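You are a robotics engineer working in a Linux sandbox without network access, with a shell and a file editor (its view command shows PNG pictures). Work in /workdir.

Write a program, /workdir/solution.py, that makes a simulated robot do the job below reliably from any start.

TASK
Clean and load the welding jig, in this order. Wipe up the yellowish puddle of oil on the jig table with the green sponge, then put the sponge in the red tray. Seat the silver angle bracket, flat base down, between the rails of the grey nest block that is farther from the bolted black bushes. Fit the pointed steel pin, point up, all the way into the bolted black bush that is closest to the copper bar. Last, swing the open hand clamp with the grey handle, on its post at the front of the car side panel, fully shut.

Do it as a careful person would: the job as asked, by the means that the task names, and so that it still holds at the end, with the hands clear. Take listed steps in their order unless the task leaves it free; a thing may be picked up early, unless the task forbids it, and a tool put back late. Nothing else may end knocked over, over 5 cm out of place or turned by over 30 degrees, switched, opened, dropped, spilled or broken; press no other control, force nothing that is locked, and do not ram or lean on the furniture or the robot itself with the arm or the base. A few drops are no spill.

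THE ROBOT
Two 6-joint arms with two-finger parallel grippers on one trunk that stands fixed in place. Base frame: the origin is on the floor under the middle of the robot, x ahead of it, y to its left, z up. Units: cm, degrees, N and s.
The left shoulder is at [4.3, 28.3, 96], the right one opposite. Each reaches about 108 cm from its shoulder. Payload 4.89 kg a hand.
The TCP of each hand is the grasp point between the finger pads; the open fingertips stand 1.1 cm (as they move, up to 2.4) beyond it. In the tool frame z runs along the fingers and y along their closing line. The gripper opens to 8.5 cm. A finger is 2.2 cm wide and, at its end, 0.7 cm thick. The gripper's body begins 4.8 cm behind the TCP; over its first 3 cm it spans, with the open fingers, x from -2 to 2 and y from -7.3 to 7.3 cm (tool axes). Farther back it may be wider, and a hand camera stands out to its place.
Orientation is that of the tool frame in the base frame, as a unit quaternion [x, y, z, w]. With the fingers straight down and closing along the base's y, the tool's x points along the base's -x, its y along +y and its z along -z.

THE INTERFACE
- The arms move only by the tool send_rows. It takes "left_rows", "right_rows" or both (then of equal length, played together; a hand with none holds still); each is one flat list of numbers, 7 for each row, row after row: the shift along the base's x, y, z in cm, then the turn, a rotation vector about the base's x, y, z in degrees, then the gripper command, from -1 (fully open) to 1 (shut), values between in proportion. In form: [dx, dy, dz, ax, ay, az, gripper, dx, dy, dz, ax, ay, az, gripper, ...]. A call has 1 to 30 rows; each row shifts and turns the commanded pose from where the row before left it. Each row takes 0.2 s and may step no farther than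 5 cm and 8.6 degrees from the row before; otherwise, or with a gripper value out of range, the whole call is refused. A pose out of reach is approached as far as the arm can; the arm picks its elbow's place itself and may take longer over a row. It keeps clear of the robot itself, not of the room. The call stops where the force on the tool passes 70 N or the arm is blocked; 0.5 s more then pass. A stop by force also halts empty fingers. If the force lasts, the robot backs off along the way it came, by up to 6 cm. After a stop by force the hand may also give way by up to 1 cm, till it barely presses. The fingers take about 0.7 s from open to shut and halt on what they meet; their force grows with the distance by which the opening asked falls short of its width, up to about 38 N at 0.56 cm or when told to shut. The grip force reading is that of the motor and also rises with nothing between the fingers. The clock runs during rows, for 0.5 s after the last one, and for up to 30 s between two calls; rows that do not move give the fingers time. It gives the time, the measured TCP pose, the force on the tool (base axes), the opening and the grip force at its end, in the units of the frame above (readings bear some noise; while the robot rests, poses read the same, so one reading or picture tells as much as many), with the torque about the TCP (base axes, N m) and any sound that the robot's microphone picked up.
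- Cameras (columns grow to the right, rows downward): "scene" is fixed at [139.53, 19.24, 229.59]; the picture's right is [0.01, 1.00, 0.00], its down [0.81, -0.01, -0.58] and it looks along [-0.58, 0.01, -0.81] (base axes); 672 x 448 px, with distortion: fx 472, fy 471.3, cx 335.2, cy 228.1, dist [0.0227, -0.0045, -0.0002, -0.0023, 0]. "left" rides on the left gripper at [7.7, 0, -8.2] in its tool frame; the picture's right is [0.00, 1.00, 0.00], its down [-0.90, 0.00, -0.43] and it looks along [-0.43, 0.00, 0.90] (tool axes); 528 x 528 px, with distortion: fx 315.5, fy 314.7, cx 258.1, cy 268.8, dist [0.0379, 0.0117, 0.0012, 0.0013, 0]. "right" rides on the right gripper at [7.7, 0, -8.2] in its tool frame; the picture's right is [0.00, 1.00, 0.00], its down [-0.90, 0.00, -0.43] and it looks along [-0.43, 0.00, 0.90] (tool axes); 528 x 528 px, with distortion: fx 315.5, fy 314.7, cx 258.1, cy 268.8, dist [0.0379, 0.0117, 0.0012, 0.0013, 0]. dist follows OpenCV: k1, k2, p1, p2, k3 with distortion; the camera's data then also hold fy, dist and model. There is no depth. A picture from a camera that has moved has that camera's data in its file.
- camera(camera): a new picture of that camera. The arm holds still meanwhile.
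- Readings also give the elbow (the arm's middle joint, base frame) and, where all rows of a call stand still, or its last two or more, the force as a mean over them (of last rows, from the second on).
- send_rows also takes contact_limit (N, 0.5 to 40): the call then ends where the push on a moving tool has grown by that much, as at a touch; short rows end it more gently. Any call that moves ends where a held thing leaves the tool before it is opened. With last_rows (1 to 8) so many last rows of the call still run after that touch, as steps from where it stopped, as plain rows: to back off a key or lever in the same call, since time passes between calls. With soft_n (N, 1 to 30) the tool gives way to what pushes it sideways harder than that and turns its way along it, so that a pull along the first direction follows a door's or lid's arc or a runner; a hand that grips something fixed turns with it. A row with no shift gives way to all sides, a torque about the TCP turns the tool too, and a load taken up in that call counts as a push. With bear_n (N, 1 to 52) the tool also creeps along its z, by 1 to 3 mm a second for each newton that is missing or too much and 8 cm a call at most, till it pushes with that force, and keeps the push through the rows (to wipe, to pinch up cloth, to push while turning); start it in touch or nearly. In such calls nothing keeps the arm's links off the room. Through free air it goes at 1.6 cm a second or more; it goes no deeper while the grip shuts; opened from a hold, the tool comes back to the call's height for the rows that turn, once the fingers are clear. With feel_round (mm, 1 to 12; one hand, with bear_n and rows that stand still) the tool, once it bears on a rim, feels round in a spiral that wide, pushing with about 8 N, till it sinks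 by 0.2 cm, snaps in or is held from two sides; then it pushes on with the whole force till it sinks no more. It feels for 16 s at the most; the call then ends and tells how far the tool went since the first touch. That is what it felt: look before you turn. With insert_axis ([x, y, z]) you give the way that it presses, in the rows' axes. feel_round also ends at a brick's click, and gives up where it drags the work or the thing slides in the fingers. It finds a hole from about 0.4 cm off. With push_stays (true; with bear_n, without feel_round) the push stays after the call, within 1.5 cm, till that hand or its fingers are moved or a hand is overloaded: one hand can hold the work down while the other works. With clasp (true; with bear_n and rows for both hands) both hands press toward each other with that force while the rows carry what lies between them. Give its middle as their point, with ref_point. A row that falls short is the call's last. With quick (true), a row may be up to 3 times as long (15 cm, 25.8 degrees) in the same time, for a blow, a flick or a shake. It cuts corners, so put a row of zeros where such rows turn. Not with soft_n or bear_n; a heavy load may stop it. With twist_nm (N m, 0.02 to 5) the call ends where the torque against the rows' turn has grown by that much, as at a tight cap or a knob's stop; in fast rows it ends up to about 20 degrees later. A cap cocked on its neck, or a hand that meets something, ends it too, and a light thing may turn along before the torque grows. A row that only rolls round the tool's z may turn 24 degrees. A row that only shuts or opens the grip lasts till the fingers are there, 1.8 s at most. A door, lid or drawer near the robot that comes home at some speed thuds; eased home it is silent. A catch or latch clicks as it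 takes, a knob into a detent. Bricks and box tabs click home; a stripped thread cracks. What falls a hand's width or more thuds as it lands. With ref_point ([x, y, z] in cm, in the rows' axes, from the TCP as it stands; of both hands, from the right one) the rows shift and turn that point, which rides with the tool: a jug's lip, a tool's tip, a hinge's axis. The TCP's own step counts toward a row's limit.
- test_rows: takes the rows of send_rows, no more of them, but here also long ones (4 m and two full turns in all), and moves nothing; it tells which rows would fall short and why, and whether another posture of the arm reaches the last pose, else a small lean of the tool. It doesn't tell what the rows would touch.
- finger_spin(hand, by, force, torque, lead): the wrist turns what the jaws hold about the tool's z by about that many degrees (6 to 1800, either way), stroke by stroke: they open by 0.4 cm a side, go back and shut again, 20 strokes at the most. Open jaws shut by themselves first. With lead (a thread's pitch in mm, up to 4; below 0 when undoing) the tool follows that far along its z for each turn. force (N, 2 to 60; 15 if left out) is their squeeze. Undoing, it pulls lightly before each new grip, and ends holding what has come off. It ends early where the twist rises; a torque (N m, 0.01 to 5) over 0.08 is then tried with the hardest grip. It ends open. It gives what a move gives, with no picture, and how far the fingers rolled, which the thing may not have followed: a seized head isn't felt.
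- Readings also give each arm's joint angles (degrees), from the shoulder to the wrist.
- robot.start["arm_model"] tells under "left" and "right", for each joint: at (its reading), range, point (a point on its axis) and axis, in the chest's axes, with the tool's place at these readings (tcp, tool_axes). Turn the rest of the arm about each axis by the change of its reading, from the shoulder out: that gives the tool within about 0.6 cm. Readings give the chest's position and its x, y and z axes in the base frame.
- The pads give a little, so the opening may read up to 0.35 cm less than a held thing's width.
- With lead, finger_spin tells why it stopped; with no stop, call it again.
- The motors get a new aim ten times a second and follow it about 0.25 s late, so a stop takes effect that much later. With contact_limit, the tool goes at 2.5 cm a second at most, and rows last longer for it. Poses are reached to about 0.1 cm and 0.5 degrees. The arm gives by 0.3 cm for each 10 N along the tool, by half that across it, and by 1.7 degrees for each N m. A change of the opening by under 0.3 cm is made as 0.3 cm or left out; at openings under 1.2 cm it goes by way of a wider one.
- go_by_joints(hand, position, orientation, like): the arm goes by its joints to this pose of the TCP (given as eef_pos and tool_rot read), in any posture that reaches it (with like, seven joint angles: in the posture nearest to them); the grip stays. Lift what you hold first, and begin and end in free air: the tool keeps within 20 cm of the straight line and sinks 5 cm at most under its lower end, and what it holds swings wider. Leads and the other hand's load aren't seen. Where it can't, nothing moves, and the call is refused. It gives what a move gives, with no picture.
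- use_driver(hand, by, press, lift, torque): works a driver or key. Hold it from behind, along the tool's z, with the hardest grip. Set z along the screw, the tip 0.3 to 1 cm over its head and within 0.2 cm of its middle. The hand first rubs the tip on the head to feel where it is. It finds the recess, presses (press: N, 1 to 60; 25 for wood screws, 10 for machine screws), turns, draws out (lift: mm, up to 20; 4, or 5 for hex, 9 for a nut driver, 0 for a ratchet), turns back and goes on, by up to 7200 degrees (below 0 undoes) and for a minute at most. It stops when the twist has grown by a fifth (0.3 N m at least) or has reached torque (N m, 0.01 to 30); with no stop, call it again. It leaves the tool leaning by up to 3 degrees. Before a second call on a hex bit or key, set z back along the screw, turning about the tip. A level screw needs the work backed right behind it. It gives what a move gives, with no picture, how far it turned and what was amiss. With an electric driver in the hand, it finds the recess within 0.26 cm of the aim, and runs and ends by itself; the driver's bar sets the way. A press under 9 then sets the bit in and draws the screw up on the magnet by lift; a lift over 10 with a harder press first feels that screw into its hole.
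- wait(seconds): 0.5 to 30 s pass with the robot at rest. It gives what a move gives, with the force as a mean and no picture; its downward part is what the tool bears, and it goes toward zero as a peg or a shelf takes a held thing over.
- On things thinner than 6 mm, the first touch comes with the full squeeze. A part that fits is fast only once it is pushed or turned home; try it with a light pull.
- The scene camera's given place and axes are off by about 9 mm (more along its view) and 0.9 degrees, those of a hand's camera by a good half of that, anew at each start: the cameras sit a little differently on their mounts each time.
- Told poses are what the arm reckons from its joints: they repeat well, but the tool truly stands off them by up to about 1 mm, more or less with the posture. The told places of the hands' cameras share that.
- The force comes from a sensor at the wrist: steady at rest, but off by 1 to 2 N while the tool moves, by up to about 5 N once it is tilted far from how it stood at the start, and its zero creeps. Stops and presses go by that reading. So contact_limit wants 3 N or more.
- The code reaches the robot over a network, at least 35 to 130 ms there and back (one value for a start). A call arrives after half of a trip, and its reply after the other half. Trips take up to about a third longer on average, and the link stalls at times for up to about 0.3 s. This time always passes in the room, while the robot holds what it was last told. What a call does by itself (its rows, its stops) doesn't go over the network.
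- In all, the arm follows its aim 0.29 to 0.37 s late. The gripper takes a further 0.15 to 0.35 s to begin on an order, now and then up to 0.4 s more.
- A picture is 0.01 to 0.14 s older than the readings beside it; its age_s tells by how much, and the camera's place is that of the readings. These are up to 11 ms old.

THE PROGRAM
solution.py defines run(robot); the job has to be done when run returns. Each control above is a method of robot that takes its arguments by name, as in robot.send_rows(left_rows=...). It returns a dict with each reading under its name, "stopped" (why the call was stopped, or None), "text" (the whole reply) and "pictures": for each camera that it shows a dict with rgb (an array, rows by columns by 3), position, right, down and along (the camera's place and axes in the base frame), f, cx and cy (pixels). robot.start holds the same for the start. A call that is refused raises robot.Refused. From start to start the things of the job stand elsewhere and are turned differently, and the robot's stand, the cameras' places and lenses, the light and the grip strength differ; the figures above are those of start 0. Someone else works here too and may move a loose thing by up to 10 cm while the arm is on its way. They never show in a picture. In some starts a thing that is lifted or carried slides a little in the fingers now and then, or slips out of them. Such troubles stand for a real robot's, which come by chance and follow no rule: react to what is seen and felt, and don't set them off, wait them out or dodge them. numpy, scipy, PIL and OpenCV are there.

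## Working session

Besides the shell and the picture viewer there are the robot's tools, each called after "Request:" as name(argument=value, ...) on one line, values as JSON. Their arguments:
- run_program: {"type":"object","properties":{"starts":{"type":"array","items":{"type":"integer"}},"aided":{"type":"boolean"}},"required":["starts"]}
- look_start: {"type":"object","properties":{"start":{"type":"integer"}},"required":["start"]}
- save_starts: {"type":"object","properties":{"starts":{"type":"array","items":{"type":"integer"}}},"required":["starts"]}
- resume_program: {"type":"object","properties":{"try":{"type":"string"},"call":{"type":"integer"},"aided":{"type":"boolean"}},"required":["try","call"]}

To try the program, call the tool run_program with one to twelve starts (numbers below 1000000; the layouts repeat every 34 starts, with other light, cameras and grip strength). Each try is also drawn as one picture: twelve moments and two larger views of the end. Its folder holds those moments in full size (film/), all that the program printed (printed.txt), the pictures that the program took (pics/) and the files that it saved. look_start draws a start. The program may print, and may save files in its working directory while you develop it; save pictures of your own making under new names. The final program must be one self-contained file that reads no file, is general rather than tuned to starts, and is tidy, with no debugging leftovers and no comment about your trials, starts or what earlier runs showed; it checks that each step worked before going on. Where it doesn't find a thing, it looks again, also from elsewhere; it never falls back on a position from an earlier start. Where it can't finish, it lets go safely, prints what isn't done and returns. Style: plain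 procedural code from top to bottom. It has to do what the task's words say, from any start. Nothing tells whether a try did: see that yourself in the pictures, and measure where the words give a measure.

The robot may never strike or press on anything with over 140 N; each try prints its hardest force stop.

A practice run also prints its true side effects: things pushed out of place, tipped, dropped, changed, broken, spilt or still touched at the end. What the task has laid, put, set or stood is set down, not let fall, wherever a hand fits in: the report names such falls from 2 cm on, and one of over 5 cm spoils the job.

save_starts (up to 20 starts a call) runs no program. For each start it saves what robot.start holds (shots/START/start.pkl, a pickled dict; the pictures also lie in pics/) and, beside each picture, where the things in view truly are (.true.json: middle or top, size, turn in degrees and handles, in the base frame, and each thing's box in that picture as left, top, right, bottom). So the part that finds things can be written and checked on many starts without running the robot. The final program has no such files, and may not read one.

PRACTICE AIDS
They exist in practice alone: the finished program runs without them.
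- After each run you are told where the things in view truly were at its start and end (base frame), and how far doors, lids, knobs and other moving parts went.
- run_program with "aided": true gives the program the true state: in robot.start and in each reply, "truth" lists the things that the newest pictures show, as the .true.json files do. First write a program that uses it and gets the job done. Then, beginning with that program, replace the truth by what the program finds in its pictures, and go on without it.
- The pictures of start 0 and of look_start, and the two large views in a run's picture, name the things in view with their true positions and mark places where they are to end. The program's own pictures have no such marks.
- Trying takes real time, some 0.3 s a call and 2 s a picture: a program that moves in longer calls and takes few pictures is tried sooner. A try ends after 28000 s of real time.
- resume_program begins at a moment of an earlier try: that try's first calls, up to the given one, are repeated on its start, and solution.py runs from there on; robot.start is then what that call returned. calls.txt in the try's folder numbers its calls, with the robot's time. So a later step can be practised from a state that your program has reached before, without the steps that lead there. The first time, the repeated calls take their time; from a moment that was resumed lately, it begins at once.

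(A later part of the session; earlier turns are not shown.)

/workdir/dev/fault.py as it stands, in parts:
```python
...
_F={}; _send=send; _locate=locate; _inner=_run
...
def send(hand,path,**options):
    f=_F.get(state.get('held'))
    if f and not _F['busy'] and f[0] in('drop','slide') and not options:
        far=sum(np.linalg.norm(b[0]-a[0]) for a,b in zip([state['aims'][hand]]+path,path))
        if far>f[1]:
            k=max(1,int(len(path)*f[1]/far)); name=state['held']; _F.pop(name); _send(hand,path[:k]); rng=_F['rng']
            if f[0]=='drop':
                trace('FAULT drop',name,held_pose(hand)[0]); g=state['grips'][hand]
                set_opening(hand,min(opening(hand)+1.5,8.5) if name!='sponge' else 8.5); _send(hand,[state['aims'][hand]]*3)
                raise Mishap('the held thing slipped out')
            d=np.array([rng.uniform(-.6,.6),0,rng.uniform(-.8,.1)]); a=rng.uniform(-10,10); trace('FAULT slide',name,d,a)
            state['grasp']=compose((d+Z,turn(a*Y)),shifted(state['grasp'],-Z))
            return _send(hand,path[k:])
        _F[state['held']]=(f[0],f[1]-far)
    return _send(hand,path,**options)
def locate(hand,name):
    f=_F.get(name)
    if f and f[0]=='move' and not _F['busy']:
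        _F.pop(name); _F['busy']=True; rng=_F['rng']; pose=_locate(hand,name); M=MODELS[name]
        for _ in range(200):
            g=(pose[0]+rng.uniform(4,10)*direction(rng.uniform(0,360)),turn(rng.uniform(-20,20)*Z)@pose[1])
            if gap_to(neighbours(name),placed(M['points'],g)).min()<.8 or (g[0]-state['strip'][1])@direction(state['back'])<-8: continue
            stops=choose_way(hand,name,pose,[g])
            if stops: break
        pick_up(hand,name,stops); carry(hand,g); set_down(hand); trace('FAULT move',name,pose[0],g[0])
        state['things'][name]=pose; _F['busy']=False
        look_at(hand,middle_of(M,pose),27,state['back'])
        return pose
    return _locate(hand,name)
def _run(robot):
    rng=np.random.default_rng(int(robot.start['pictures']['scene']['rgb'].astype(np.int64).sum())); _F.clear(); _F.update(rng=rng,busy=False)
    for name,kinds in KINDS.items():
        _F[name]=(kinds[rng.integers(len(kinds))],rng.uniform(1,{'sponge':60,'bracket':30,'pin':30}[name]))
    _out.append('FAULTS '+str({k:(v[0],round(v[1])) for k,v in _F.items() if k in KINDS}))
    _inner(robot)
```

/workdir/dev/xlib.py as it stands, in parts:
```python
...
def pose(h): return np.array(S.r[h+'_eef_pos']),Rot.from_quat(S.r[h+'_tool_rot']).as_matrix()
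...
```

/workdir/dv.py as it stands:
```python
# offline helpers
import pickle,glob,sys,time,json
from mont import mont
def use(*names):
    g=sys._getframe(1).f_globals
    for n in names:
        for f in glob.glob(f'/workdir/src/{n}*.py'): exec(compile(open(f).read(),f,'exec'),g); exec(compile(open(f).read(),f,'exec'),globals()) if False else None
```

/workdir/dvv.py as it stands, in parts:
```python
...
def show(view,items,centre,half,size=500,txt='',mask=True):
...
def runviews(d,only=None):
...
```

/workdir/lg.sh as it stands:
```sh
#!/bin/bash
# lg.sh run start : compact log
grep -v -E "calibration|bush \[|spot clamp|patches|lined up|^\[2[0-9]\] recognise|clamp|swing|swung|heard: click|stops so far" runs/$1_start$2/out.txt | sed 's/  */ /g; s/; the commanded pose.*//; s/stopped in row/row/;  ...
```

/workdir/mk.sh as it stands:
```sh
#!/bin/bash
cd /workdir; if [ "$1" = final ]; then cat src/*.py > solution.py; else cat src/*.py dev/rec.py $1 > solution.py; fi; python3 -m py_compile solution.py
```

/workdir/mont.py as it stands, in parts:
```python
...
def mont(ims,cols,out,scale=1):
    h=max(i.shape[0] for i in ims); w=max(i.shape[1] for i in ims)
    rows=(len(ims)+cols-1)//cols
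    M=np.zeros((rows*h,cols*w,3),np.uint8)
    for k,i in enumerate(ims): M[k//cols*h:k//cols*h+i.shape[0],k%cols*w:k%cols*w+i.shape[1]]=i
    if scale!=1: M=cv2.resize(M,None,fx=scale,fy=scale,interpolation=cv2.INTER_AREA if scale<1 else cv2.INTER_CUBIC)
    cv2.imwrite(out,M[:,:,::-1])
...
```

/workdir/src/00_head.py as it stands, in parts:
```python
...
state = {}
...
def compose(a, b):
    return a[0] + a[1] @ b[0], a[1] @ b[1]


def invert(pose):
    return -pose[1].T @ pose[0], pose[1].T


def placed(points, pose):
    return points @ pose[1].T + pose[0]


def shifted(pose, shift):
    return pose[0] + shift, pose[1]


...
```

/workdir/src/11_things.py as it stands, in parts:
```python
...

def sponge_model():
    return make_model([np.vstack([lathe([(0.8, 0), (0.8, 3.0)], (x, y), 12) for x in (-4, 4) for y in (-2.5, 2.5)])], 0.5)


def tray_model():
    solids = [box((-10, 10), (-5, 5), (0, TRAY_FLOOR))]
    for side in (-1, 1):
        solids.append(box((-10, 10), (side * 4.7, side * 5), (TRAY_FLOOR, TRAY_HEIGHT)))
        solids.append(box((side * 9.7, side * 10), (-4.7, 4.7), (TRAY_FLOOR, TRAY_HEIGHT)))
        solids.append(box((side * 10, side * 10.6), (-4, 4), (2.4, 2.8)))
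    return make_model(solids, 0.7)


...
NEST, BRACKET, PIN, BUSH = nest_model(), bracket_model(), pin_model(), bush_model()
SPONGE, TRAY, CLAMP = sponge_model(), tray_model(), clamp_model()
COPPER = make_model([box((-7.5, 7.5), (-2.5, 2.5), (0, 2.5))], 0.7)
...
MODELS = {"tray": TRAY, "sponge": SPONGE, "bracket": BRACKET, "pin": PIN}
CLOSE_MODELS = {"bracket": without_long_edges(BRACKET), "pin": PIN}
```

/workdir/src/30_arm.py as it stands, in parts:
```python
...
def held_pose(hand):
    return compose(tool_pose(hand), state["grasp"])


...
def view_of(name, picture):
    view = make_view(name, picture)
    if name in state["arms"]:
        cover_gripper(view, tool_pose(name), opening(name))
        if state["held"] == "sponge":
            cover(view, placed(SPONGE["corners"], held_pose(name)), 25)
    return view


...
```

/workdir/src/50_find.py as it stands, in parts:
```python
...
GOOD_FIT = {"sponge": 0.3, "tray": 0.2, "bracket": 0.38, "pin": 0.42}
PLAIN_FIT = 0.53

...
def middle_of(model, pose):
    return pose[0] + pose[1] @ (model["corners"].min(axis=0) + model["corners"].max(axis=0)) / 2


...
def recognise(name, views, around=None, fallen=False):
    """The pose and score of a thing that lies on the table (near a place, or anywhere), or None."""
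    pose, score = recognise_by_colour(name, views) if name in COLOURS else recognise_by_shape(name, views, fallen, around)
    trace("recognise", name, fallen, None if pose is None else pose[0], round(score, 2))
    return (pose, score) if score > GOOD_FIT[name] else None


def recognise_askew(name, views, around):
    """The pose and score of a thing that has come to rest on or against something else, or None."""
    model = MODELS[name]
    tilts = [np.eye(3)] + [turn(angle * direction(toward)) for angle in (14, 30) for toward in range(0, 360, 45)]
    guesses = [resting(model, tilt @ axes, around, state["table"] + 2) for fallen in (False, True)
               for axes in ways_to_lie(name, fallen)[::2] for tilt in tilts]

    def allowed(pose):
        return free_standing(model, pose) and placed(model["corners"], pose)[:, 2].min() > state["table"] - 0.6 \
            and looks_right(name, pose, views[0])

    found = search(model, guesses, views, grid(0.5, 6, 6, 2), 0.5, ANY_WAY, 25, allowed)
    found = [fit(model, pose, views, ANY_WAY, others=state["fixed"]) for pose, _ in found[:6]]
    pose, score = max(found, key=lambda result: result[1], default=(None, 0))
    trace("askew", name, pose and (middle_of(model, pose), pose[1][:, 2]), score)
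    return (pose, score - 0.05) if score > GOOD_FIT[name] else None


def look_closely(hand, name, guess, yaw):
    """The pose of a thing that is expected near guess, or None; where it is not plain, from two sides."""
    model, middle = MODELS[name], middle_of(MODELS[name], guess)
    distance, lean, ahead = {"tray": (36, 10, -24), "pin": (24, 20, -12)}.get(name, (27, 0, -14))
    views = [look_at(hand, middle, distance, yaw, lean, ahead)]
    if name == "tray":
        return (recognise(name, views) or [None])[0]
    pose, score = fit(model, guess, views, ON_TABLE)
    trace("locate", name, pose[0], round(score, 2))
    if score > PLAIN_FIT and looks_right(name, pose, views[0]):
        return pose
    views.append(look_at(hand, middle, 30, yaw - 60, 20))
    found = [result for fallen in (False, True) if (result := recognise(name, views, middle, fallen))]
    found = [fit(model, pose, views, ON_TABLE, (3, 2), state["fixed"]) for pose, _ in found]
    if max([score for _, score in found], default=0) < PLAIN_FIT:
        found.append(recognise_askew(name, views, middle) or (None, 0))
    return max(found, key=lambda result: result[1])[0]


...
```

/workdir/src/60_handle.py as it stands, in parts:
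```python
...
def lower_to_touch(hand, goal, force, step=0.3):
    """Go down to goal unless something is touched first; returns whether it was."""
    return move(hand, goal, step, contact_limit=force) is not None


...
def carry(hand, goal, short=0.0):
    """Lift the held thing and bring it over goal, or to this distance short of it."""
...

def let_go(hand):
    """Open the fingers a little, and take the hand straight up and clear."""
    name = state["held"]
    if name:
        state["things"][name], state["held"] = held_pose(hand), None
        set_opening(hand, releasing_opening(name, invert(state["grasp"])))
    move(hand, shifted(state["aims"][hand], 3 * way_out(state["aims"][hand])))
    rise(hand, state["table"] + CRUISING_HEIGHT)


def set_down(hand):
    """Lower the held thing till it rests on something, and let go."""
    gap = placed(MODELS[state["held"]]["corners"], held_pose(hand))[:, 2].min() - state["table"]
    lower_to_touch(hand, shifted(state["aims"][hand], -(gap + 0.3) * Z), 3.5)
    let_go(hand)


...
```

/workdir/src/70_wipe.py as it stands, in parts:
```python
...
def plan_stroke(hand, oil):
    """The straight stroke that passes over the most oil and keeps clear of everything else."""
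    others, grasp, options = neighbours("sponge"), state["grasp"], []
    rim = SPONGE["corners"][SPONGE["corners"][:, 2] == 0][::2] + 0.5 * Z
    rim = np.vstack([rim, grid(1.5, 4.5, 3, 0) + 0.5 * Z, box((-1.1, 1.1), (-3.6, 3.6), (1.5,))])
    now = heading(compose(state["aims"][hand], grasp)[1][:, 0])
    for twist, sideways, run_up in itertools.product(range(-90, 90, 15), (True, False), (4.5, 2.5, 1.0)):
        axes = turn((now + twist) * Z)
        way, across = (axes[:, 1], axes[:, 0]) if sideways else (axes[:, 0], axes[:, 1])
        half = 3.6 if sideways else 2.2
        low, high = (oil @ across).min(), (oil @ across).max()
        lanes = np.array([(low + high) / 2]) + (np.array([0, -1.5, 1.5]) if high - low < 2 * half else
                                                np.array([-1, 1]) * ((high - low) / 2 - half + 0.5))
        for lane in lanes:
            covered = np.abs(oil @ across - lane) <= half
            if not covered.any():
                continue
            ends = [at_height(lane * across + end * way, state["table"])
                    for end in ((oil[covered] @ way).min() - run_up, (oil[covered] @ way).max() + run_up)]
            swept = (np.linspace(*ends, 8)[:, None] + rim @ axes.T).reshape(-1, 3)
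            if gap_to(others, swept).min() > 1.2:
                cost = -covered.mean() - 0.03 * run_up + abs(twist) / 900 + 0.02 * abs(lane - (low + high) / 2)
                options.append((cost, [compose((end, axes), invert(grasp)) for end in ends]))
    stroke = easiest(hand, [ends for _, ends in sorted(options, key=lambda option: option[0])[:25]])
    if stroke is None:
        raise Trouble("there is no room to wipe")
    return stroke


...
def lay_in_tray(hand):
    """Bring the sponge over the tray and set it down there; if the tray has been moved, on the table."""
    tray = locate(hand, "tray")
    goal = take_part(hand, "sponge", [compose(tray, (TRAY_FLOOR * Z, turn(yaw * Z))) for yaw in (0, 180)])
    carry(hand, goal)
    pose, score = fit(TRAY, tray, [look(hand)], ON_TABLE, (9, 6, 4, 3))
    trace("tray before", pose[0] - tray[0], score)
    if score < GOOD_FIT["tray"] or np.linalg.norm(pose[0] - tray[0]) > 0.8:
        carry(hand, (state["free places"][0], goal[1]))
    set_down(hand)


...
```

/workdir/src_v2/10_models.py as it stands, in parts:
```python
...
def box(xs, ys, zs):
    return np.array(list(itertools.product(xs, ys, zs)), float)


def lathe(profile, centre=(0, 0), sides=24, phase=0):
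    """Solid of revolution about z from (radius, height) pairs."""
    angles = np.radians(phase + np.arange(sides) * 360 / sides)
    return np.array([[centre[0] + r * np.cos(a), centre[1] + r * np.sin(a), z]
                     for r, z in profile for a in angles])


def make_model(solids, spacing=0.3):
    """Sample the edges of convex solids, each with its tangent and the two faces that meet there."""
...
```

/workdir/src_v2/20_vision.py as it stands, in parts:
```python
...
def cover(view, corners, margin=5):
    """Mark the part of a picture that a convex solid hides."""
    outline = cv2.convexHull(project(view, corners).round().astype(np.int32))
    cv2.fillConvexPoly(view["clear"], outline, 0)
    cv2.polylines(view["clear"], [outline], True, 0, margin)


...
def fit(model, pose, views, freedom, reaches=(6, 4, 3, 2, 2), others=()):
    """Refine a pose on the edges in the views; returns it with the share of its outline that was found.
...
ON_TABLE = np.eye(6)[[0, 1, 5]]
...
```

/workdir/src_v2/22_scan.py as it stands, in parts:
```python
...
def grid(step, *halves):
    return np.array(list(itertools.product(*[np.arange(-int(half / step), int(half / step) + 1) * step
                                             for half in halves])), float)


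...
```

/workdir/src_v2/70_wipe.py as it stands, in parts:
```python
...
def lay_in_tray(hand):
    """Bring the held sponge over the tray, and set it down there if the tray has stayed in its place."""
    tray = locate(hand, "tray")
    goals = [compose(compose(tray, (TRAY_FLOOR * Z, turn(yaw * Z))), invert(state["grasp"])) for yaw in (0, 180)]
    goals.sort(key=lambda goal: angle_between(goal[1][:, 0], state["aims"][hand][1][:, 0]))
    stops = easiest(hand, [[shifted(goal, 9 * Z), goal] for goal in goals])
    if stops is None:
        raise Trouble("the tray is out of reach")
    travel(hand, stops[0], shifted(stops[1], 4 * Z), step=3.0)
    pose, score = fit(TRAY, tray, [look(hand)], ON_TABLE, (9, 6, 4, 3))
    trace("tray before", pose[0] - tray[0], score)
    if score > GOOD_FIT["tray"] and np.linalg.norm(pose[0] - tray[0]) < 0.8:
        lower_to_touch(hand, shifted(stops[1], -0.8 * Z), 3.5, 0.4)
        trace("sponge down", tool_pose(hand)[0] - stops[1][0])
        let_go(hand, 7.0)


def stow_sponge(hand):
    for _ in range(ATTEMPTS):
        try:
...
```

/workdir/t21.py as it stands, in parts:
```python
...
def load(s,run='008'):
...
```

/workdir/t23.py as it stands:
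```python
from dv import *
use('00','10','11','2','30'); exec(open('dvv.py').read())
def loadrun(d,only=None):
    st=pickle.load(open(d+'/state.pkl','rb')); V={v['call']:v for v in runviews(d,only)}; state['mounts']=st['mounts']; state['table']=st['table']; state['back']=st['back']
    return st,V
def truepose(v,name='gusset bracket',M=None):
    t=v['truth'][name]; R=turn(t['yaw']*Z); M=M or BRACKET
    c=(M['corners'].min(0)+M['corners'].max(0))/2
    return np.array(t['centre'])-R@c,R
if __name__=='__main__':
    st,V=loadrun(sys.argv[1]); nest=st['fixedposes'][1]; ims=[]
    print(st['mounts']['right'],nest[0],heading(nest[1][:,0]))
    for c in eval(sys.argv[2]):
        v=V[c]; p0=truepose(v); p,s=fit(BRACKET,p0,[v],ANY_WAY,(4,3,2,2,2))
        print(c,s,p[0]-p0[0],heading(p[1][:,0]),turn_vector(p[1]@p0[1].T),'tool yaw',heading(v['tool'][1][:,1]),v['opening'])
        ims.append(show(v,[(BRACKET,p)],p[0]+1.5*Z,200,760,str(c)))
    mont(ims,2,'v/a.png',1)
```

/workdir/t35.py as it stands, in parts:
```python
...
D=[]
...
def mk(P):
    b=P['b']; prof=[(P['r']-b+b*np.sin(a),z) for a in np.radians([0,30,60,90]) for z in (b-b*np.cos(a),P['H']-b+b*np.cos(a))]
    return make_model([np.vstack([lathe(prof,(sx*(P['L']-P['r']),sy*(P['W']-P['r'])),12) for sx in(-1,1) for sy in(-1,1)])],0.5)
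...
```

```bash
cd /workdir && cat > t36.py <<'E'
exec(open('t35.py').read().split("y=max")[0])
ims=[]
for P in (dict(L=4.8,W=3.3,H=3.45,r=.9,b=.6),):
  M=mk(P)
  for i in(0,4,1):
    m,V,p=D[i]; state['mounts']=m
    for v in V[1:]:
        q,s=fit(M,p,[v],ON_TABLE,(9,6,4,3,2,2)); print(i,s,q[0]-p[0]); ims.append(show(v,[(M,q)],q[0]+2*Z,230,420,'%.2f'%s))
mont(ims[::2]+ims[1::2],3,'v/a.png',1)
E
python3 t36.py
```

```text
{'name': 'scouring sponge', 'centre': [53.7, -5.7, 72.6], 'corners': [[59.0, -6.7, 71.3], [52.7, -0.4, 71.3], [48.5, -4.6, 71.3], [54.8, -10.9, 73.9]], 'top_z': 74.2}
0 0.9070918699091222 [0.11 0.02 0.  ]
0 0.5357267298200564 [0.11 0.08 0.  ]
4 0.8498764518607345 [ 0.01 -0.02  0.  ]
4 0.4254180064628789 [ 0.03 -0.02  0.  ]
1 0.9050213007984566 [-0.03 -0.06  0.  ]
1 0.8575444445182864 [-0.05 -0.03  0.  ]
```

View /workdir/v/a.png

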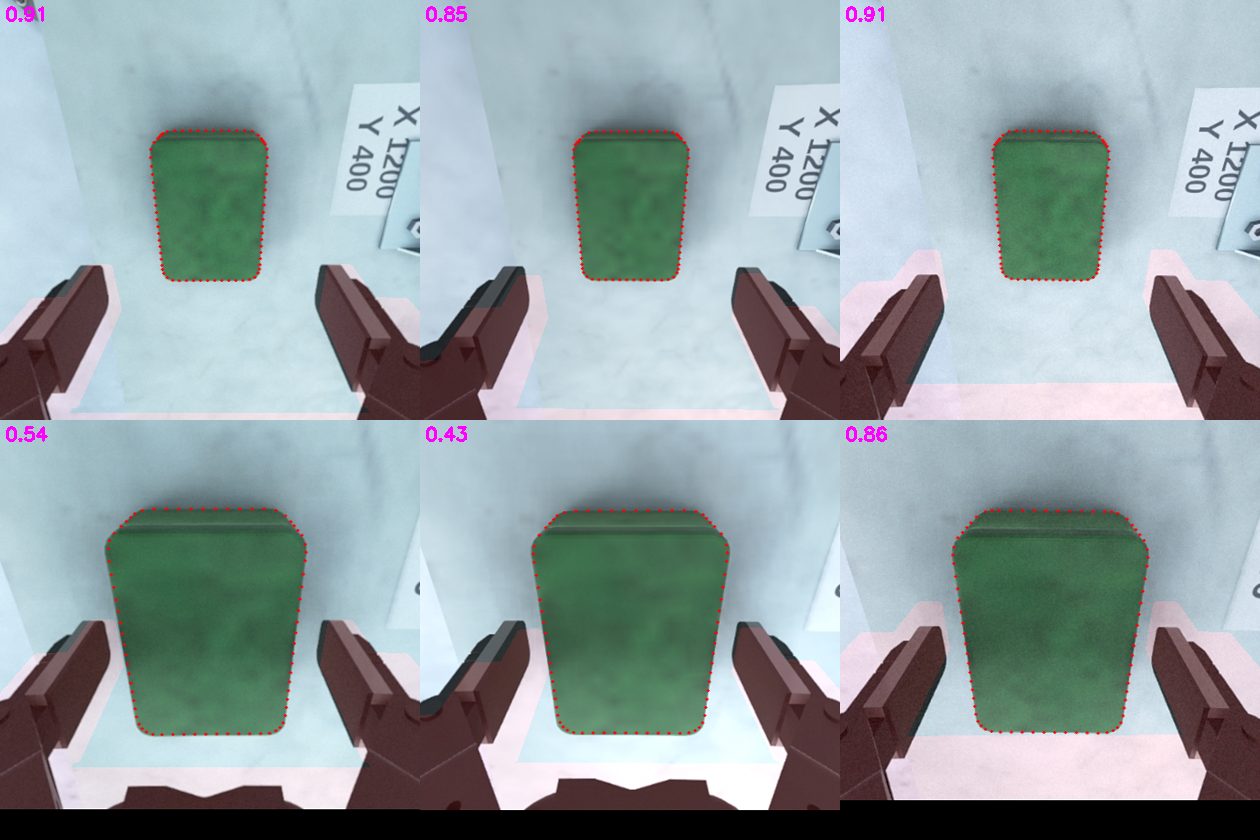

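```bash
cd /workdir && cat > ed.py <<'E'
def sub(p,a,b):
    p='src/'+p if '/' not in p else p
    import glob; p=glob.glob(p+'*')[0]; s=open(p).read(); assert s.count(a)==1,(p,a,s.count(a)); open(p,'w').write(s.replace(a,b))
def part(p,a,b=None):
    import glob; s=open(glob.glob('src/'+p+'*')[0]).read(); i=s.index(a); return s[i:s.index(b,i) if b else None]
E
python3 - <<'E'
from ed import *
sub('11',part('11','def sponge_model','def tray_model'),'''def sponge_model():
    rounded = [(0.3 + 0.6 * np.sin(angle), 1.7 + side * (1.1 + 0.6 * np.cos(angle)))
               for angle in np.radians([0, 30, 60, 90]) for side in (-1, 1)]
    return make_model([np.vstack([lathe(rounded, (x, y), 12) for x in (-3.94, 3.94) for y in (-2.4, 2.4)])], 0.5)


''')
sub('70',part('70','    rim = SPONGE','    now ='),'''    rim = np.vstack([grid(1.6, 4.9, 3.3, 0) + 0.5 * Z, box((-1.1, 1.1), (-4.3, 4.3), (1.5,))])
''')
sub('70','''    if score < GOOD_FIT["tray"] or np.linalg.norm(pose[0] - tray[0]) > 0.8:
        carry(hand, (state["free places"][0], goal[1]))
    set_down(hand)
''','''    if score > GOOD_FIT["tray"] and np.linalg.norm(pose[0] - tray[0]) < 0.8:
        # The fingers stay high: deep in the tray they would wedge between its walls as they open.
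        lower_to_touch(hand, compose(shifted(goal, 0.6 * Z), invert(state["grasp"])), 3.5)
        let_go(hand)
    else:
        carry(hand, (state["free places"][0], goal[1]))
        set_down(hand)
''')
sub('50','PLAIN_FIT = 0.53','PLAIN_FIT = {"sponge": 0.65, "bracket": 0.5, "pin": 0.53}')
sub('50','score > PLAIN_FIT and','score > PLAIN_FIT[name] and')
sub('50','default=0) < PLAIN_FIT:','default=0) < PLAIN_FIT[name]:')
sub('50','score - 0.05','score - 0.07')
sub('50','''    found = [result for fallen in (False, True) if (result := recognise(name, views, middle, fallen))]
    found = [fit(model, pose, views, ON_TABLE, (3, 2), state["fixed"]) for pose, _ in found]
''','''    found = filter(None, [recognise(name, views, middle, fallen) for fallen in (False, True)])
    found = [fit(model, pose, views, ON_TABLE, (3, 2), state["fixed"]) for pose, _ in found]
''')
sub('60','''        state["things"][name], state["held"] = held_pose(hand), None
''','''        gap = gap_below(hand)
        state["things"][name], state["held"] = shifted(held_pose(hand), -gap * (gap < 1) * Z), None
''')
sub('60','''def let_go(hand):''','''def gap_below(hand):
    """The height of the held thing's lowest corner above the table."""
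    return placed(MODELS[state["held"]]["corners"], held_pose(hand))[:, 2].min() - state["table"]


def let_go(hand):''')
sub('60','''    gap = placed(MODELS[state["held"]]["corners"], held_pose(hand))[:, 2].min() - state["table"]
    lower_to_touch(hand, shifted(state["aims"][hand], -(gap + 0.3) * Z), 3.5)''','''    lower_to_touch(hand, shifted(state["aims"][hand], -(gap_below(hand) + 0.3) * Z), 3.5)''')
sub('30','''        if state["held"] == "sponge":
            cover(view, placed(SPONGE["corners"], held_pose(name)), 25)''','''        if state["held"] == "sponge":
            cover(view, placed(SPONGE["corners"], held_pose(name)), 15)''')
# harness: faults may come twice
s=open('dev/fault.py').read()
s=s.replace("name=state['held']; _F.pop(name);","name=state['held']; _F.pop(name); _again(name);").replace("_F.pop(name); _F['busy']=True;","_F.pop(name); _again(name); _F['busy']=True;")
s=s.replace("def _run(robot):","""FAR={'sponge':60,'bracket':30,'pin':30}
def _again(name):
    rng=_F['rng']; _F['n'+name]=_F.get('n'+name,0)+1
    if _F['n'+name]<2: _F[name]=('drop',rng.uniform(1,FAR[name]*.7))
def _run(robot):""")
s=s.replace("rng.uniform(1,{'sponge':60,'bracket':30,'pin':30}[name])","rng.uniform(1,FAR[name])")
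s=s.replace("and not options:","and not options and len(path)>1:")
open('dev/fault.py','w').write(s)
E
./mk.sh dev/fault.py
```

```text
(no output)
```

Request:
run_program(starts=[17,8,32,15,30,29], aided=true)

```text
start 17: the program ran to its end; ended at 529 s after 332 calls; force stops 0; side effects: none; picture: runs/016_start17/film.png
truly, at the start (base frame, cm): scouring sponge middle [53.7, -5.7, 72.6]; shim tray middle [29.0, 33.2, 72.5], turned -45.0 degrees; gusset bracket middle [64.3, 4.9, 72.8], turned -45.0 degrees; left bracket nest top [57.3, 27.6, 74.0], turned -45.0 degrees; locating pin middle [72.8, -6.4, 75.0], turned -45.0 degrees; left pin bush top [95.5, -13.4, 71.0], turned -45.0 degrees; front middle hand clamp middle [45.2, 55.1, 125.0], turned to 75.0 degrees (shut 0.0, open 75.0)
truly, at the end (base frame, cm): scouring sponge middle [29.3, 33.7, 73.0]; shim tray middle [29.2, 33.5, 72.5], turned -45.0 degrees; gusset bracket middle [57.3, 27.6, 75.8], turned -45.0 degrees; left bracket nest top [57.3, 27.6, 74.0], turned -45.0 degrees; locating pin middle [95.4, -13.5, 75.0], turned 150.0 degrees; left pin bush top [95.5, -13.4, 71.0], turned -45.0 degrees; front middle hand clamp middle [50.4, 60.3, 119.5], turned to -0.0 degrees (shut 0.0, open 75.0)
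truly, parts that move: front middle hand clamp turns from 0 (shut) to 75 (open) degrees: 75 at the start, -0 to 75 on the way, -0 at the end; front left hand clamp turns from 0 (shut) to 75 (open) degrees: -0 at the start, -0 to -0 on the way, -0 at the end
The job is done.
ok cpu 134

start 8: the program ran to its end; ended at 137 s after 99 calls; force stops 0; side effects: none; picture: runs/016_start8/film.png
truly, at the start (base frame, cm): scouring sponge middle [53.7, -12.7, 72.6]; shim tray middle [29.0, 26.2, 72.5], turned -45.0 degrees; gusset bracket middle [64.3, -2.1, 72.8], turned -45.0 degrees; left bracket nest top [57.3, 20.5, 74.0], turned -45.0 degrees; locating pin middle [72.8, -13.4, 75.0], turned -45.0 degrees; left pin bush top [95.5, -20.5, 71.0], turned -45.0 degrees; front middle hand clamp middle [45.2, 48.1, 125.0], turned to 75.0 degrees (shut 0.0, open 75.0)
truly, at the end (base frame, cm): scouring sponge middle [29.1, 26.5, 73.0]; shim tray middle [29.1, 26.3, 72.5], turned -45.0 degrees; gusset bracket middle [69.8, 4.5, 72.8], turned -49.0 degrees; left bracket nest top [57.3, 20.5, 74.0], turned -45.0 degrees; locating pin middle [72.8, -13.4, 75.0], turned -45.0 degrees; left pin bush top [95.5, -20.5, 71.0], turned -45.0 degrees; front middle hand clamp middle [45.2, 48.1, 125.0], turned to 75.0 degrees (shut 0.0, open 75.0)
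truly, parts that move: front middle hand clamp turns from 0 (shut) to 75 (open) degrees: 75 at the start, 75 to 75 on the way, 75 at the end
Trying again: there is no room to take the bracket.
Stopped: there is no room to take the bracket. Not done: seat the bracket, fit the pin, shut the clamp.
ok cpu 26

start 32: the program ran to its end; ended at 470 s after 318 calls; force stops 0; side effects: none; picture: runs/016_start32/film.png
truly, at the start (base frame, cm): scouring sponge middle [64.4, -9.2, 72.6]; shim tray middle [39.6, 29.7, 72.5], turned -45.0 degrees; gusset bracket middle [75.0, 1.4, 72.8], turned -45.0 degrees; left bracket nest top [67.9, 24.1, 74.0], turned -45.0 degrees; locating pin middle [83.4, -9.9, 75.0], turned -45.0 degrees; left pin bush top [106.1, -16.9, 71.0], turned -45.0 degrees; front middle hand clamp middle [55.8, 51.6, 125.0], turned to 75.0 degrees (shut 0.0, open 75.0)
truly, at the end (base frame, cm): scouring sponge middle [40.0, 30.2, 73.0]; shim tray middle [39.9, 30.1, 72.5], turned -45.0 degrees; gusset bracket middle [67.8, 24.1, 75.8], turned -45.0 degrees; left bracket nest top [67.9, 24.1, 74.0], turned -45.0 degrees; locating pin middle [99.2, -12.7, 72.2], turned 130.0 degrees; left pin bush top [106.1, -16.9, 71.0], turned -45.0 degrees; front middle hand clamp middle [55.8, 51.6, 125.0], turned to 75.0 degrees (shut 0.0, open 75.0)
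truly, parts that move: front middle hand clamp turns from 0 (shut) to 75 (open) degrees: 75 at the start, 75 to 75 on the way, 75 at the end
Trying again: the pin was not found.
Stopped: the pin was not found. Not done: fit the pin, shut the clamp.
ok cpu 129

start 15: the program ran to its end; ended at 298 s after 196 calls; force stops 0; side effects: none; picture: runs/016_start15/film.png
truly, at the start (base frame, cm): scouring sponge middle [57.3, -9.2, 72.6]; shim tray middle [32.5, 29.7, 72.5], turned -45.0 degrees; gusset bracket middle [67.9, 1.4, 72.8], turned -45.0 degrees; left bracket nest top [60.8, 24.0, 74.0], turned -45.0 degrees; locating pin middle [76.4, -9.9, 75.0], turned -45.0 degrees; left pin bush top [99.0, -17.0, 71.0], turned -45.0 degrees; front middle hand clamp middle [48.8, 51.6, 125.0], turned to 75.0 degrees (shut 0.0, open 75.0)
truly, at the end (base frame, cm): scouring sponge middle [32.8, 30.1, 73.0]; shim tray middle [32.7, 30.0, 72.5], turned -45.0 degrees; gusset bracket middle [60.9, 24.1, 75.8], turned -45.0 degrees; left bracket nest top [60.8, 24.0, 74.0], turned -45.0 degrees; locating pin middle [99.0, -16.9, 75.0], turned -49.0 degrees; left pin bush top [99.0, -17.0, 71.0], turned -45.0 degrees; front middle hand clamp middle [53.9, 56.7, 119.5], turned to -0.0 degrees (shut 0.0, open 75.0)
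truly, parts that move: front middle hand clamp turns from 0 (shut) to 75 (open) degrees: 75 at the start, -0 to 75 on the way, -0 at the end; front left hand clamp turns from 0 (shut) to 75 (open) degrees: -0 at the start, -0 to -0 on the way, -0 at the end
The job is done.
ok cpu 40

start 30: the program ran to its end; ended at 298 s after 229 calls; force stops 0; side effects: none; picture: runs/016_start30/film.png
truly, at the start (base frame, cm): scouring sponge middle [34.0, -57.0, 72.6]; shim tray middle [44.0, -12.0, 72.5], turned -90.0 degrees; gusset bracket middle [49.0, -57.0, 72.8], turned -90.0 degrees; left bracket nest top [60.0, -36.0, 74.0], turned -90.0 degrees; locating pin middle [47.0, -71.0, 75.0], turned -90.0 degrees; left pin bush top [58.0, -92.0, 71.0], turned -90.0 degrees; front middle hand clamp middle [71.0, -8.0, 125.0], turned to 75.0 degrees (shut 0.0, open 75.0); front left hand clamp middle [78.4, 29.7, 119.4], turned to -0.0 degrees (shut 0.0, open 75.0)
truly, at the end (base frame, cm): scouring sponge middle [44.2, -12.4, 73.0]; shim tray middle [44.0, -12.0, 72.5], turned -90.0 degrees; gusset bracket middle [60.1, -36.0, 75.8], turned -90.0 degrees; left bracket nest top [60.0, -36.0, 74.0], turned -90.0 degrees; locating pin middle [60.3, -84.9, 72.2], turned -166.0 degrees; left pin bush top [58.0, -92.0, 71.0], turned -90.0 degrees; front middle hand clamp middle [71.0, -8.0, 125.0], turned to 75.0 degrees (shut 0.0, open 75.0); front left hand clamp middle [78.4, 29.7, 119.4], turned to -0.0 degrees (shut 0.0, open 75.0)
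truly, parts that move: front middle hand clamp turns from 0 (shut) to 75 (open) degrees: 75 at the start, 75 to 75 on the way, 75 at the end; front left hand clamp turns from 0 (shut) to 75 (open) degrees: -0 at the start, -0 to -0 on the way, -0 at the end
Trying again: there is no room to take the pin.
Stopped: there is no room to take the pin. Not done: fit the pin, shut the clamp.
ok cpu 58

start 29: the program ran to its end; ended at 324 s after 242 calls; force stops 0; side effects: none; picture: runs/016_start29/film.png
truly, at the start (base frame, cm): scouring sponge middle [60.8, -5.7, 72.6]; shim tray middle [36.1, 33.2, 72.5], turned -45.0 degrees; gusset bracket middle [71.4, 4.9, 72.8], turned -45.0 degrees; left bracket nest top [64.3, 27.6, 74.0], turned -45.0 degrees; locating pin middle [79.9, -6.4, 75.0], turned -45.0 degrees; left pin bush top [102.5, -13.4, 71.0], turned -45.0 degrees; front middle hand clamp middle [52.3, 55.1, 125.0], turned to 75.0 degrees (shut 0.0, open 75.0)
truly, at the end (base frame, cm): scouring sponge middle [36.1, 33.7, 73.0]; shim tray middle [36.2, 33.4, 72.5], turned -45.0 degrees; gusset bracket middle [64.4, 27.6, 75.8], turned -45.0 degrees; left bracket nest top [64.3, 27.6, 74.0], turned -45.0 degrees; locating pin middle [102.6, -13.4, 75.0], turned -76.0 degrees; left pin bush top [102.5, -13.4, 71.0], turned -45.0 degrees; front middle hand clamp middle [57.5, 60.3, 119.5], turned to -0.0 degrees (shut 0.0, open 75.0)
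truly, parts that move: front middle hand clamp turns from 0 (shut) to 75 (open) degrees: 75 at the start, -0 to 75 on the way, -0 at the end; front left hand clamp turns from 0 (shut) to 75 (open) degrees: -0 at the start, -0 to -0 on the way, -0 at the end
The job is done.
ok cpu 28
```

```bash
cd /workdir && python3 - <<'E'
import pickle,numpy as np
np.set_printoptions(precision=2,suppress=True,linewidth=170)
for s in (32,15):
    log=pickle.load(open(f'runs/016_start{s}/log.pkl','rb')); out=open(f'runs/016_start{s}/out.txt').read().splitlines()
    c=[int(l[1:l.index(']')]) for l in out if 'tray before' in l][-1]; print([l for l in out if 'tray before' in l or 'FAULT' in l and 'sponge' in l])
    for i in range(c-3,c+5):
        n,k,r=log[i]
        if n=='test_rows': continue
        T={t['name']:t['centre'] for t in r.get('truth',[])}
        print(i,n,r.get('right_eef_pos'),r.get('right_gripper_width'),r.get('right_contact_force'),T.get('shim tray'),T.get('scouring sponge'),(r.get('stopped') or '')[:30])
E
./lg.sh 016 8 | grep -v -E "truth held|still|tray" | tail -12
```

```text
["FAULTS {'sponge': ('move', 9), 'bracket': ('drop', 24), 'pin': ('drop', 18)}", '[42] FAULT move sponge [64.24 -9.18 70.87] [ 69.51 -14.87  70.87]', '[68] FAULT drop sponge [67.59 -6.09 75.59]', '[122] tray before [-0.09 -0.14  0.  ] 0.47']
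[27] locate sponge [ 53.74 -12.63 71.05] 0.7
[49] oil [] 1.0
[55] locate sponge [53.73 5.44 71.08] 0.74
[56] way sponge True lean 0.36 0.0 yaw 75.0 134.97 6.6 64.52
[65] FAULT slide sponge [ 0.31 0. -0.14] -6.69
[77] locate bracket [64.42 -2.04 71.05] 0.6
[78] way bracket True lean 15.0 15.0 yaw 45.72 45.01 8.0 52.15
[83] TRUTH moved gusset bracket [64.3 -2.1 72.8] [69.8 4.5 72.8] -49.0 0
[89] locate bracket [64.65 -2. 71.05] 0.04
[92] recognise bracket False [69.82 4.54 71.05] 0.58
[92] recognise bracket True [70.17 4.91 72.73] 0.55
[97] locate bracket [70.15 4.87 72.73] 0.51Traceback (most recent call last):
  File "<stdin>", line 9, in <module>
KeyError: 'centre'
```

```bash
cd /workdir && cat > t37.py <<'E'
exec(open('t21.py').read().split("if __name__")[0])
def trace(*w): print('   ',*w)
def loadviews(d,calls):
    st=pickle.load(open(d+'/state.pkl','rb')); state['held']=None; V={v['call']:v for v in runviews(d,calls)}
    state.update({k:v for k,v in st.items() if k!='held'}); state['fixed']=list(zip([COPPER,NEST,NEST,BUSH,BUSH],st['fixedposes'])); return [V[c] for c in calls]
if __name__=='__main__':
    V=loadviews('runs/016_start8',[89,92]); ims=[]; around=np.array([64.5,-2,72.8])
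    for fallen in(False,True):
        p,s=recognise('bracket',V,around,fallen)
        for M in(BRACKET,CLOSE_MODELS['bracket']): print(fallen,[round(fit(M,p,v,ON_TABLE,(3,2),state['fixed'])[1],2) for v in(V,V[:1],V[1:])])
        ims+=[show(v,[(BRACKET,p)],middle_of(BRACKET,p),80,480) for v in V]
    mont(ims,4,'v/a.png',.66)
E
python3 t37.py; python3 - <<'E'
import pickle,numpy as np
np.set_printoptions(precision=2,suppress=True,linewidth=170)
for s in (32,15):
    log=pickle.load(open(f'runs/016_start{s}/log.pkl','rb')); out=open(f'runs/016_start{s}/out.txt').read().splitlines()
    c=[int(l[1:l.index(']')]) for l in out if 'tray before' in l][-1]; print([l for l in out if 'tray before' in l or 'FAULT ' in l and 'sponge' in l])
    for i in range(c-3,c+5):
        n,k,r=log[i]
        if n=='test_rows': continue
        T={t['name']:t.get('centre') for t in r.get('truth',[])}
        print(i,n,r.get('right_eef_pos'),r.get('right_gripper_width'),r.get('right_contact_force'),T.get('shim tray'),T.get('scouring sponge'),(r.get('stopped') or '')[:30])
E
```

```text
    recognise bracket False [69.82  4.54 71.05] 0.58
False [np.float64(0.58), np.float64(0.57), np.float64(0.59)]
False [np.float64(0.64), np.float64(0.63), np.float64(0.63)]
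    recognise bracket True [70.16  4.91 72.73] 0.55
True [np.float64(0.61), np.float64(0.72), np.float64(0.49)]
True [np.float64(0.68), np.float64(0.67), np.float64(0.57)]
['[42] FAULT move sponge [64.24 -9.18 70.87] [ 69.51 -14.87  70.87]', '[68] FAULT drop sponge [67.59 -6.09 75.59]', '[122] tray before [-0.09 -0.14  0.  ] 0.47']
119 send_rows [64.51, 9.92, 74.14] 4.41 [-0.5, -0.8, 4.5] [39.6, 29.7, 72.5] [64.6, 10.0, 72.6] 
120 send_rows [64.45, 9.83, 79.01] 4.32 [0.4, -0.5, -0.3] [39.6, 29.7, 72.5] [64.5, 10.0, 77.0] 
121 send_rows [39.99, 30.0, 78.14] 4.32 [1.1, -0.6, 0.2] [39.6, 29.7, 72.5] [39.9, 30.2, 76.1] 
122 camera None None None [39.6, 29.7, 72.5] [39.9, 30.2, 76.1] 
123 send_rows [39.99, 30.03, 74.87] 4.35 [-0.3, -0.7, 3.0] [39.6, 29.7, 72.5] [40.0, 30.2, 73.1] 
124 send_rows [40.0, 30.01, 74.73] 6.99 [-0.2, -0.2, -0.2] [39.9, 30.1, 72.5] [40.0, 30.2, 73.0] 
125 send_rows [40.0, 29.96, 77.77] 7.05 [0.2, -0.3, -0.4] [39.9, 30.1, 72.5] [40.0, 30.2, 73.0] 
126 send_rows [39.96, 29.97, 83.08] 7.05 [0.0, 0.4, -0.2] [39.9, 30.1, 72.5] [40.0, 30.2, 73.0] 
['[72] FAULT slide sponge [ 0.09  0.   -0.49] -3.38', '[74] tray before [-0.01 -0.1   0.  ] 0.5']
71 send_rows [57.22, 8.99, 78.08] 4.36 [0.7, 0.3, -0.9] [32.5, 29.7, 72.5] [57.2, 8.9, 76.0] 
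72 send_rows [39.81, 23.86, 78.01] 4.36 [0.5, 0.3, -0.5] [32.5, 29.7, 72.5] [39.9, 23.8, 76.0] 
73 send_rows [32.61, 30.08, 78.06] 4.36 [0.6, -0.3, -0.4] [32.5, 29.7, 72.5] [32.7, 30.0, 76.0] 
74 camera None None None [32.5, 29.7, 72.5] [32.7, 30.0, 76.0] 
75 send_rows [32.54, 30.12, 74.95] 4.36 [0.7, -0.2, 1.0] [32.5, 29.7, 72.5] [32.7, 30.0, 73.1] stopped in row 13 (right hand)
76 send_rows [32.55, 30.11, 74.84] 7.0 [0.6, 0.0, -0.3] [32.7, 30.0, 72.5] [32.9, 30.1, 73.0] 
77 send_rows [32.52, 30.13, 77.87] 7.08 [0.4, 0.2, -0.5] [32.7, 30.0, 72.5] [32.8, 30.1, 73.0] 
78 send_rows [32.53, 30.14, 83.37] 7.08 [0.2, 0.1, 0.0] [32.7, 30.0, 72.5] [32.8, 30.1, 73.0] 
```

```bash
cd /workdir && grep "recognise tray" runs/016_start32/out.txt | tail -3; ./lg.sh 016 32 | grep -v -E "truth held|still|tray|sponge|nest|in hand" | sed -n '1,46p'
```

```text
[24] recognise tray False [39.62 29.69 70.87] 0.69
[104] recognise tray False [39.55 29.79 70.87] 0.62
[129] recognise tray False [39.79 30.06 70.87] 0.64
[101] oil [] 1.0
[132] locate bracket [74.96 1.43 70.87] 0.59
[133] way bracket True lean 15.0 15.0 yaw 45.1 44.87 8.0 36.9
[142] gripped [ 0.18 -0.21 0. ] 0.63
[144] STOP: row 3 (right hand): the held thing left the tool
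[150] locate bracket [73.1 5.57 70.87] 0.1
[153] recognise bracket False [73.98 3.27 70.87] 0.6
[153] recognise bracket True [74.1 3.45 72.55] 0.46
[154] way bracket True lean 15.0 15.0 yaw 47.06 44.87 8.0 36.91
[155] TRUTH moved gusset bracket [74. 3.4 72.8] [69.6 0.8 72.8] -44.0 0
[161] locate bracket [73.97 3.55 70.87] 0.16
[164] recognise bracket False [69.51 0.64 70.87] 0.59
[164] recognise bracket True [69.57 1.08 72.55] 0.36
[165] way bracket True lean 15.0 15.0 yaw 45.66 44.87 8.0 36.97
[173] gripped [-0.03 0.01 0. ] 0.62
[175] FAULT drop bracket [68.57 12.39 76.32]
[183] locate bracket [68.52 12.1 70.87] 0.59
[184] way bracket True lean 15.0 15.0 yaw 45.56 44.87 8.0 36.92
[192] gripped [-0.02 0.03 0. ] 0.59
[199] bracket down [0. 0. 0.] 1.21
[209] bracket down [0. 0. 0.] 1.21
[219] bracket down [0.06 0.06 0. ] 1.22
[226] bracket down [-0.06 0.06 0. ] 1.2
[231] bracket down [-0.06 -0.06 0. ] 0.01
[240] seated 0.66 [-0. -0.06 -0.14] 1.77
[243] locate pin [83.41 -9.92 70.87] 0.61
[244] way pin True lean 48.0 48.0 yaw 167.52 -132.86 1.8 15.47
[253] gripped [-0.01 -0.03 0. ] 0.79
[255] FAULT drop pin [103.34 -15.08 77.76]
[263] locate pin [ 99.57 -14.45 70.87] 0.09
[266] recognise pin False [101.47 -19.13 70.87] 0.07
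[266] recognise pin True [ 96.78 -14.17 72.58] 0.31
[266] askew pin (([ 98.88, -12.62, 72.4 ]), ([-0.92, -0.38, -0.07])) 0.41
[275] recognise pin False [132.39 -24.69 70.87] 0.22
[275] recognise pin True [102.64 -11.08 72.58] 0.42
[284] recognise pin False [49.89 -7.8 70.87] 0.22
[284] recognise pin True [47.88 -5.96 72.58] 0.44
[287] locate pin [48.12 -5.56 72.58] 0.12
[290] recognise pin False [ 40.39 -16.41 70.87] 0.09
[290] recognise pin True [ 46.49 -10.83 72.58] 0.22
[290] askew pin (([ 47.09, -10.1 , 75.1 ]), ([ 0.74, -0.65, -0.16])) 0.27
[295] locate pin [ 99.58 -14.42 70.87] 0.09
[298] recognise pin False [101.77 -19.2 70.87] 0.07
[298] recognise pin True [102.73 -11.02 72.58] 0.38
[298] askew pin (([ 98.89, -12.62, 72.4 ]), ([-0.92, -0.38, -0.07])) 0.41
[307] recognise pin False [70.01 -1. 70.87] 0.23
```

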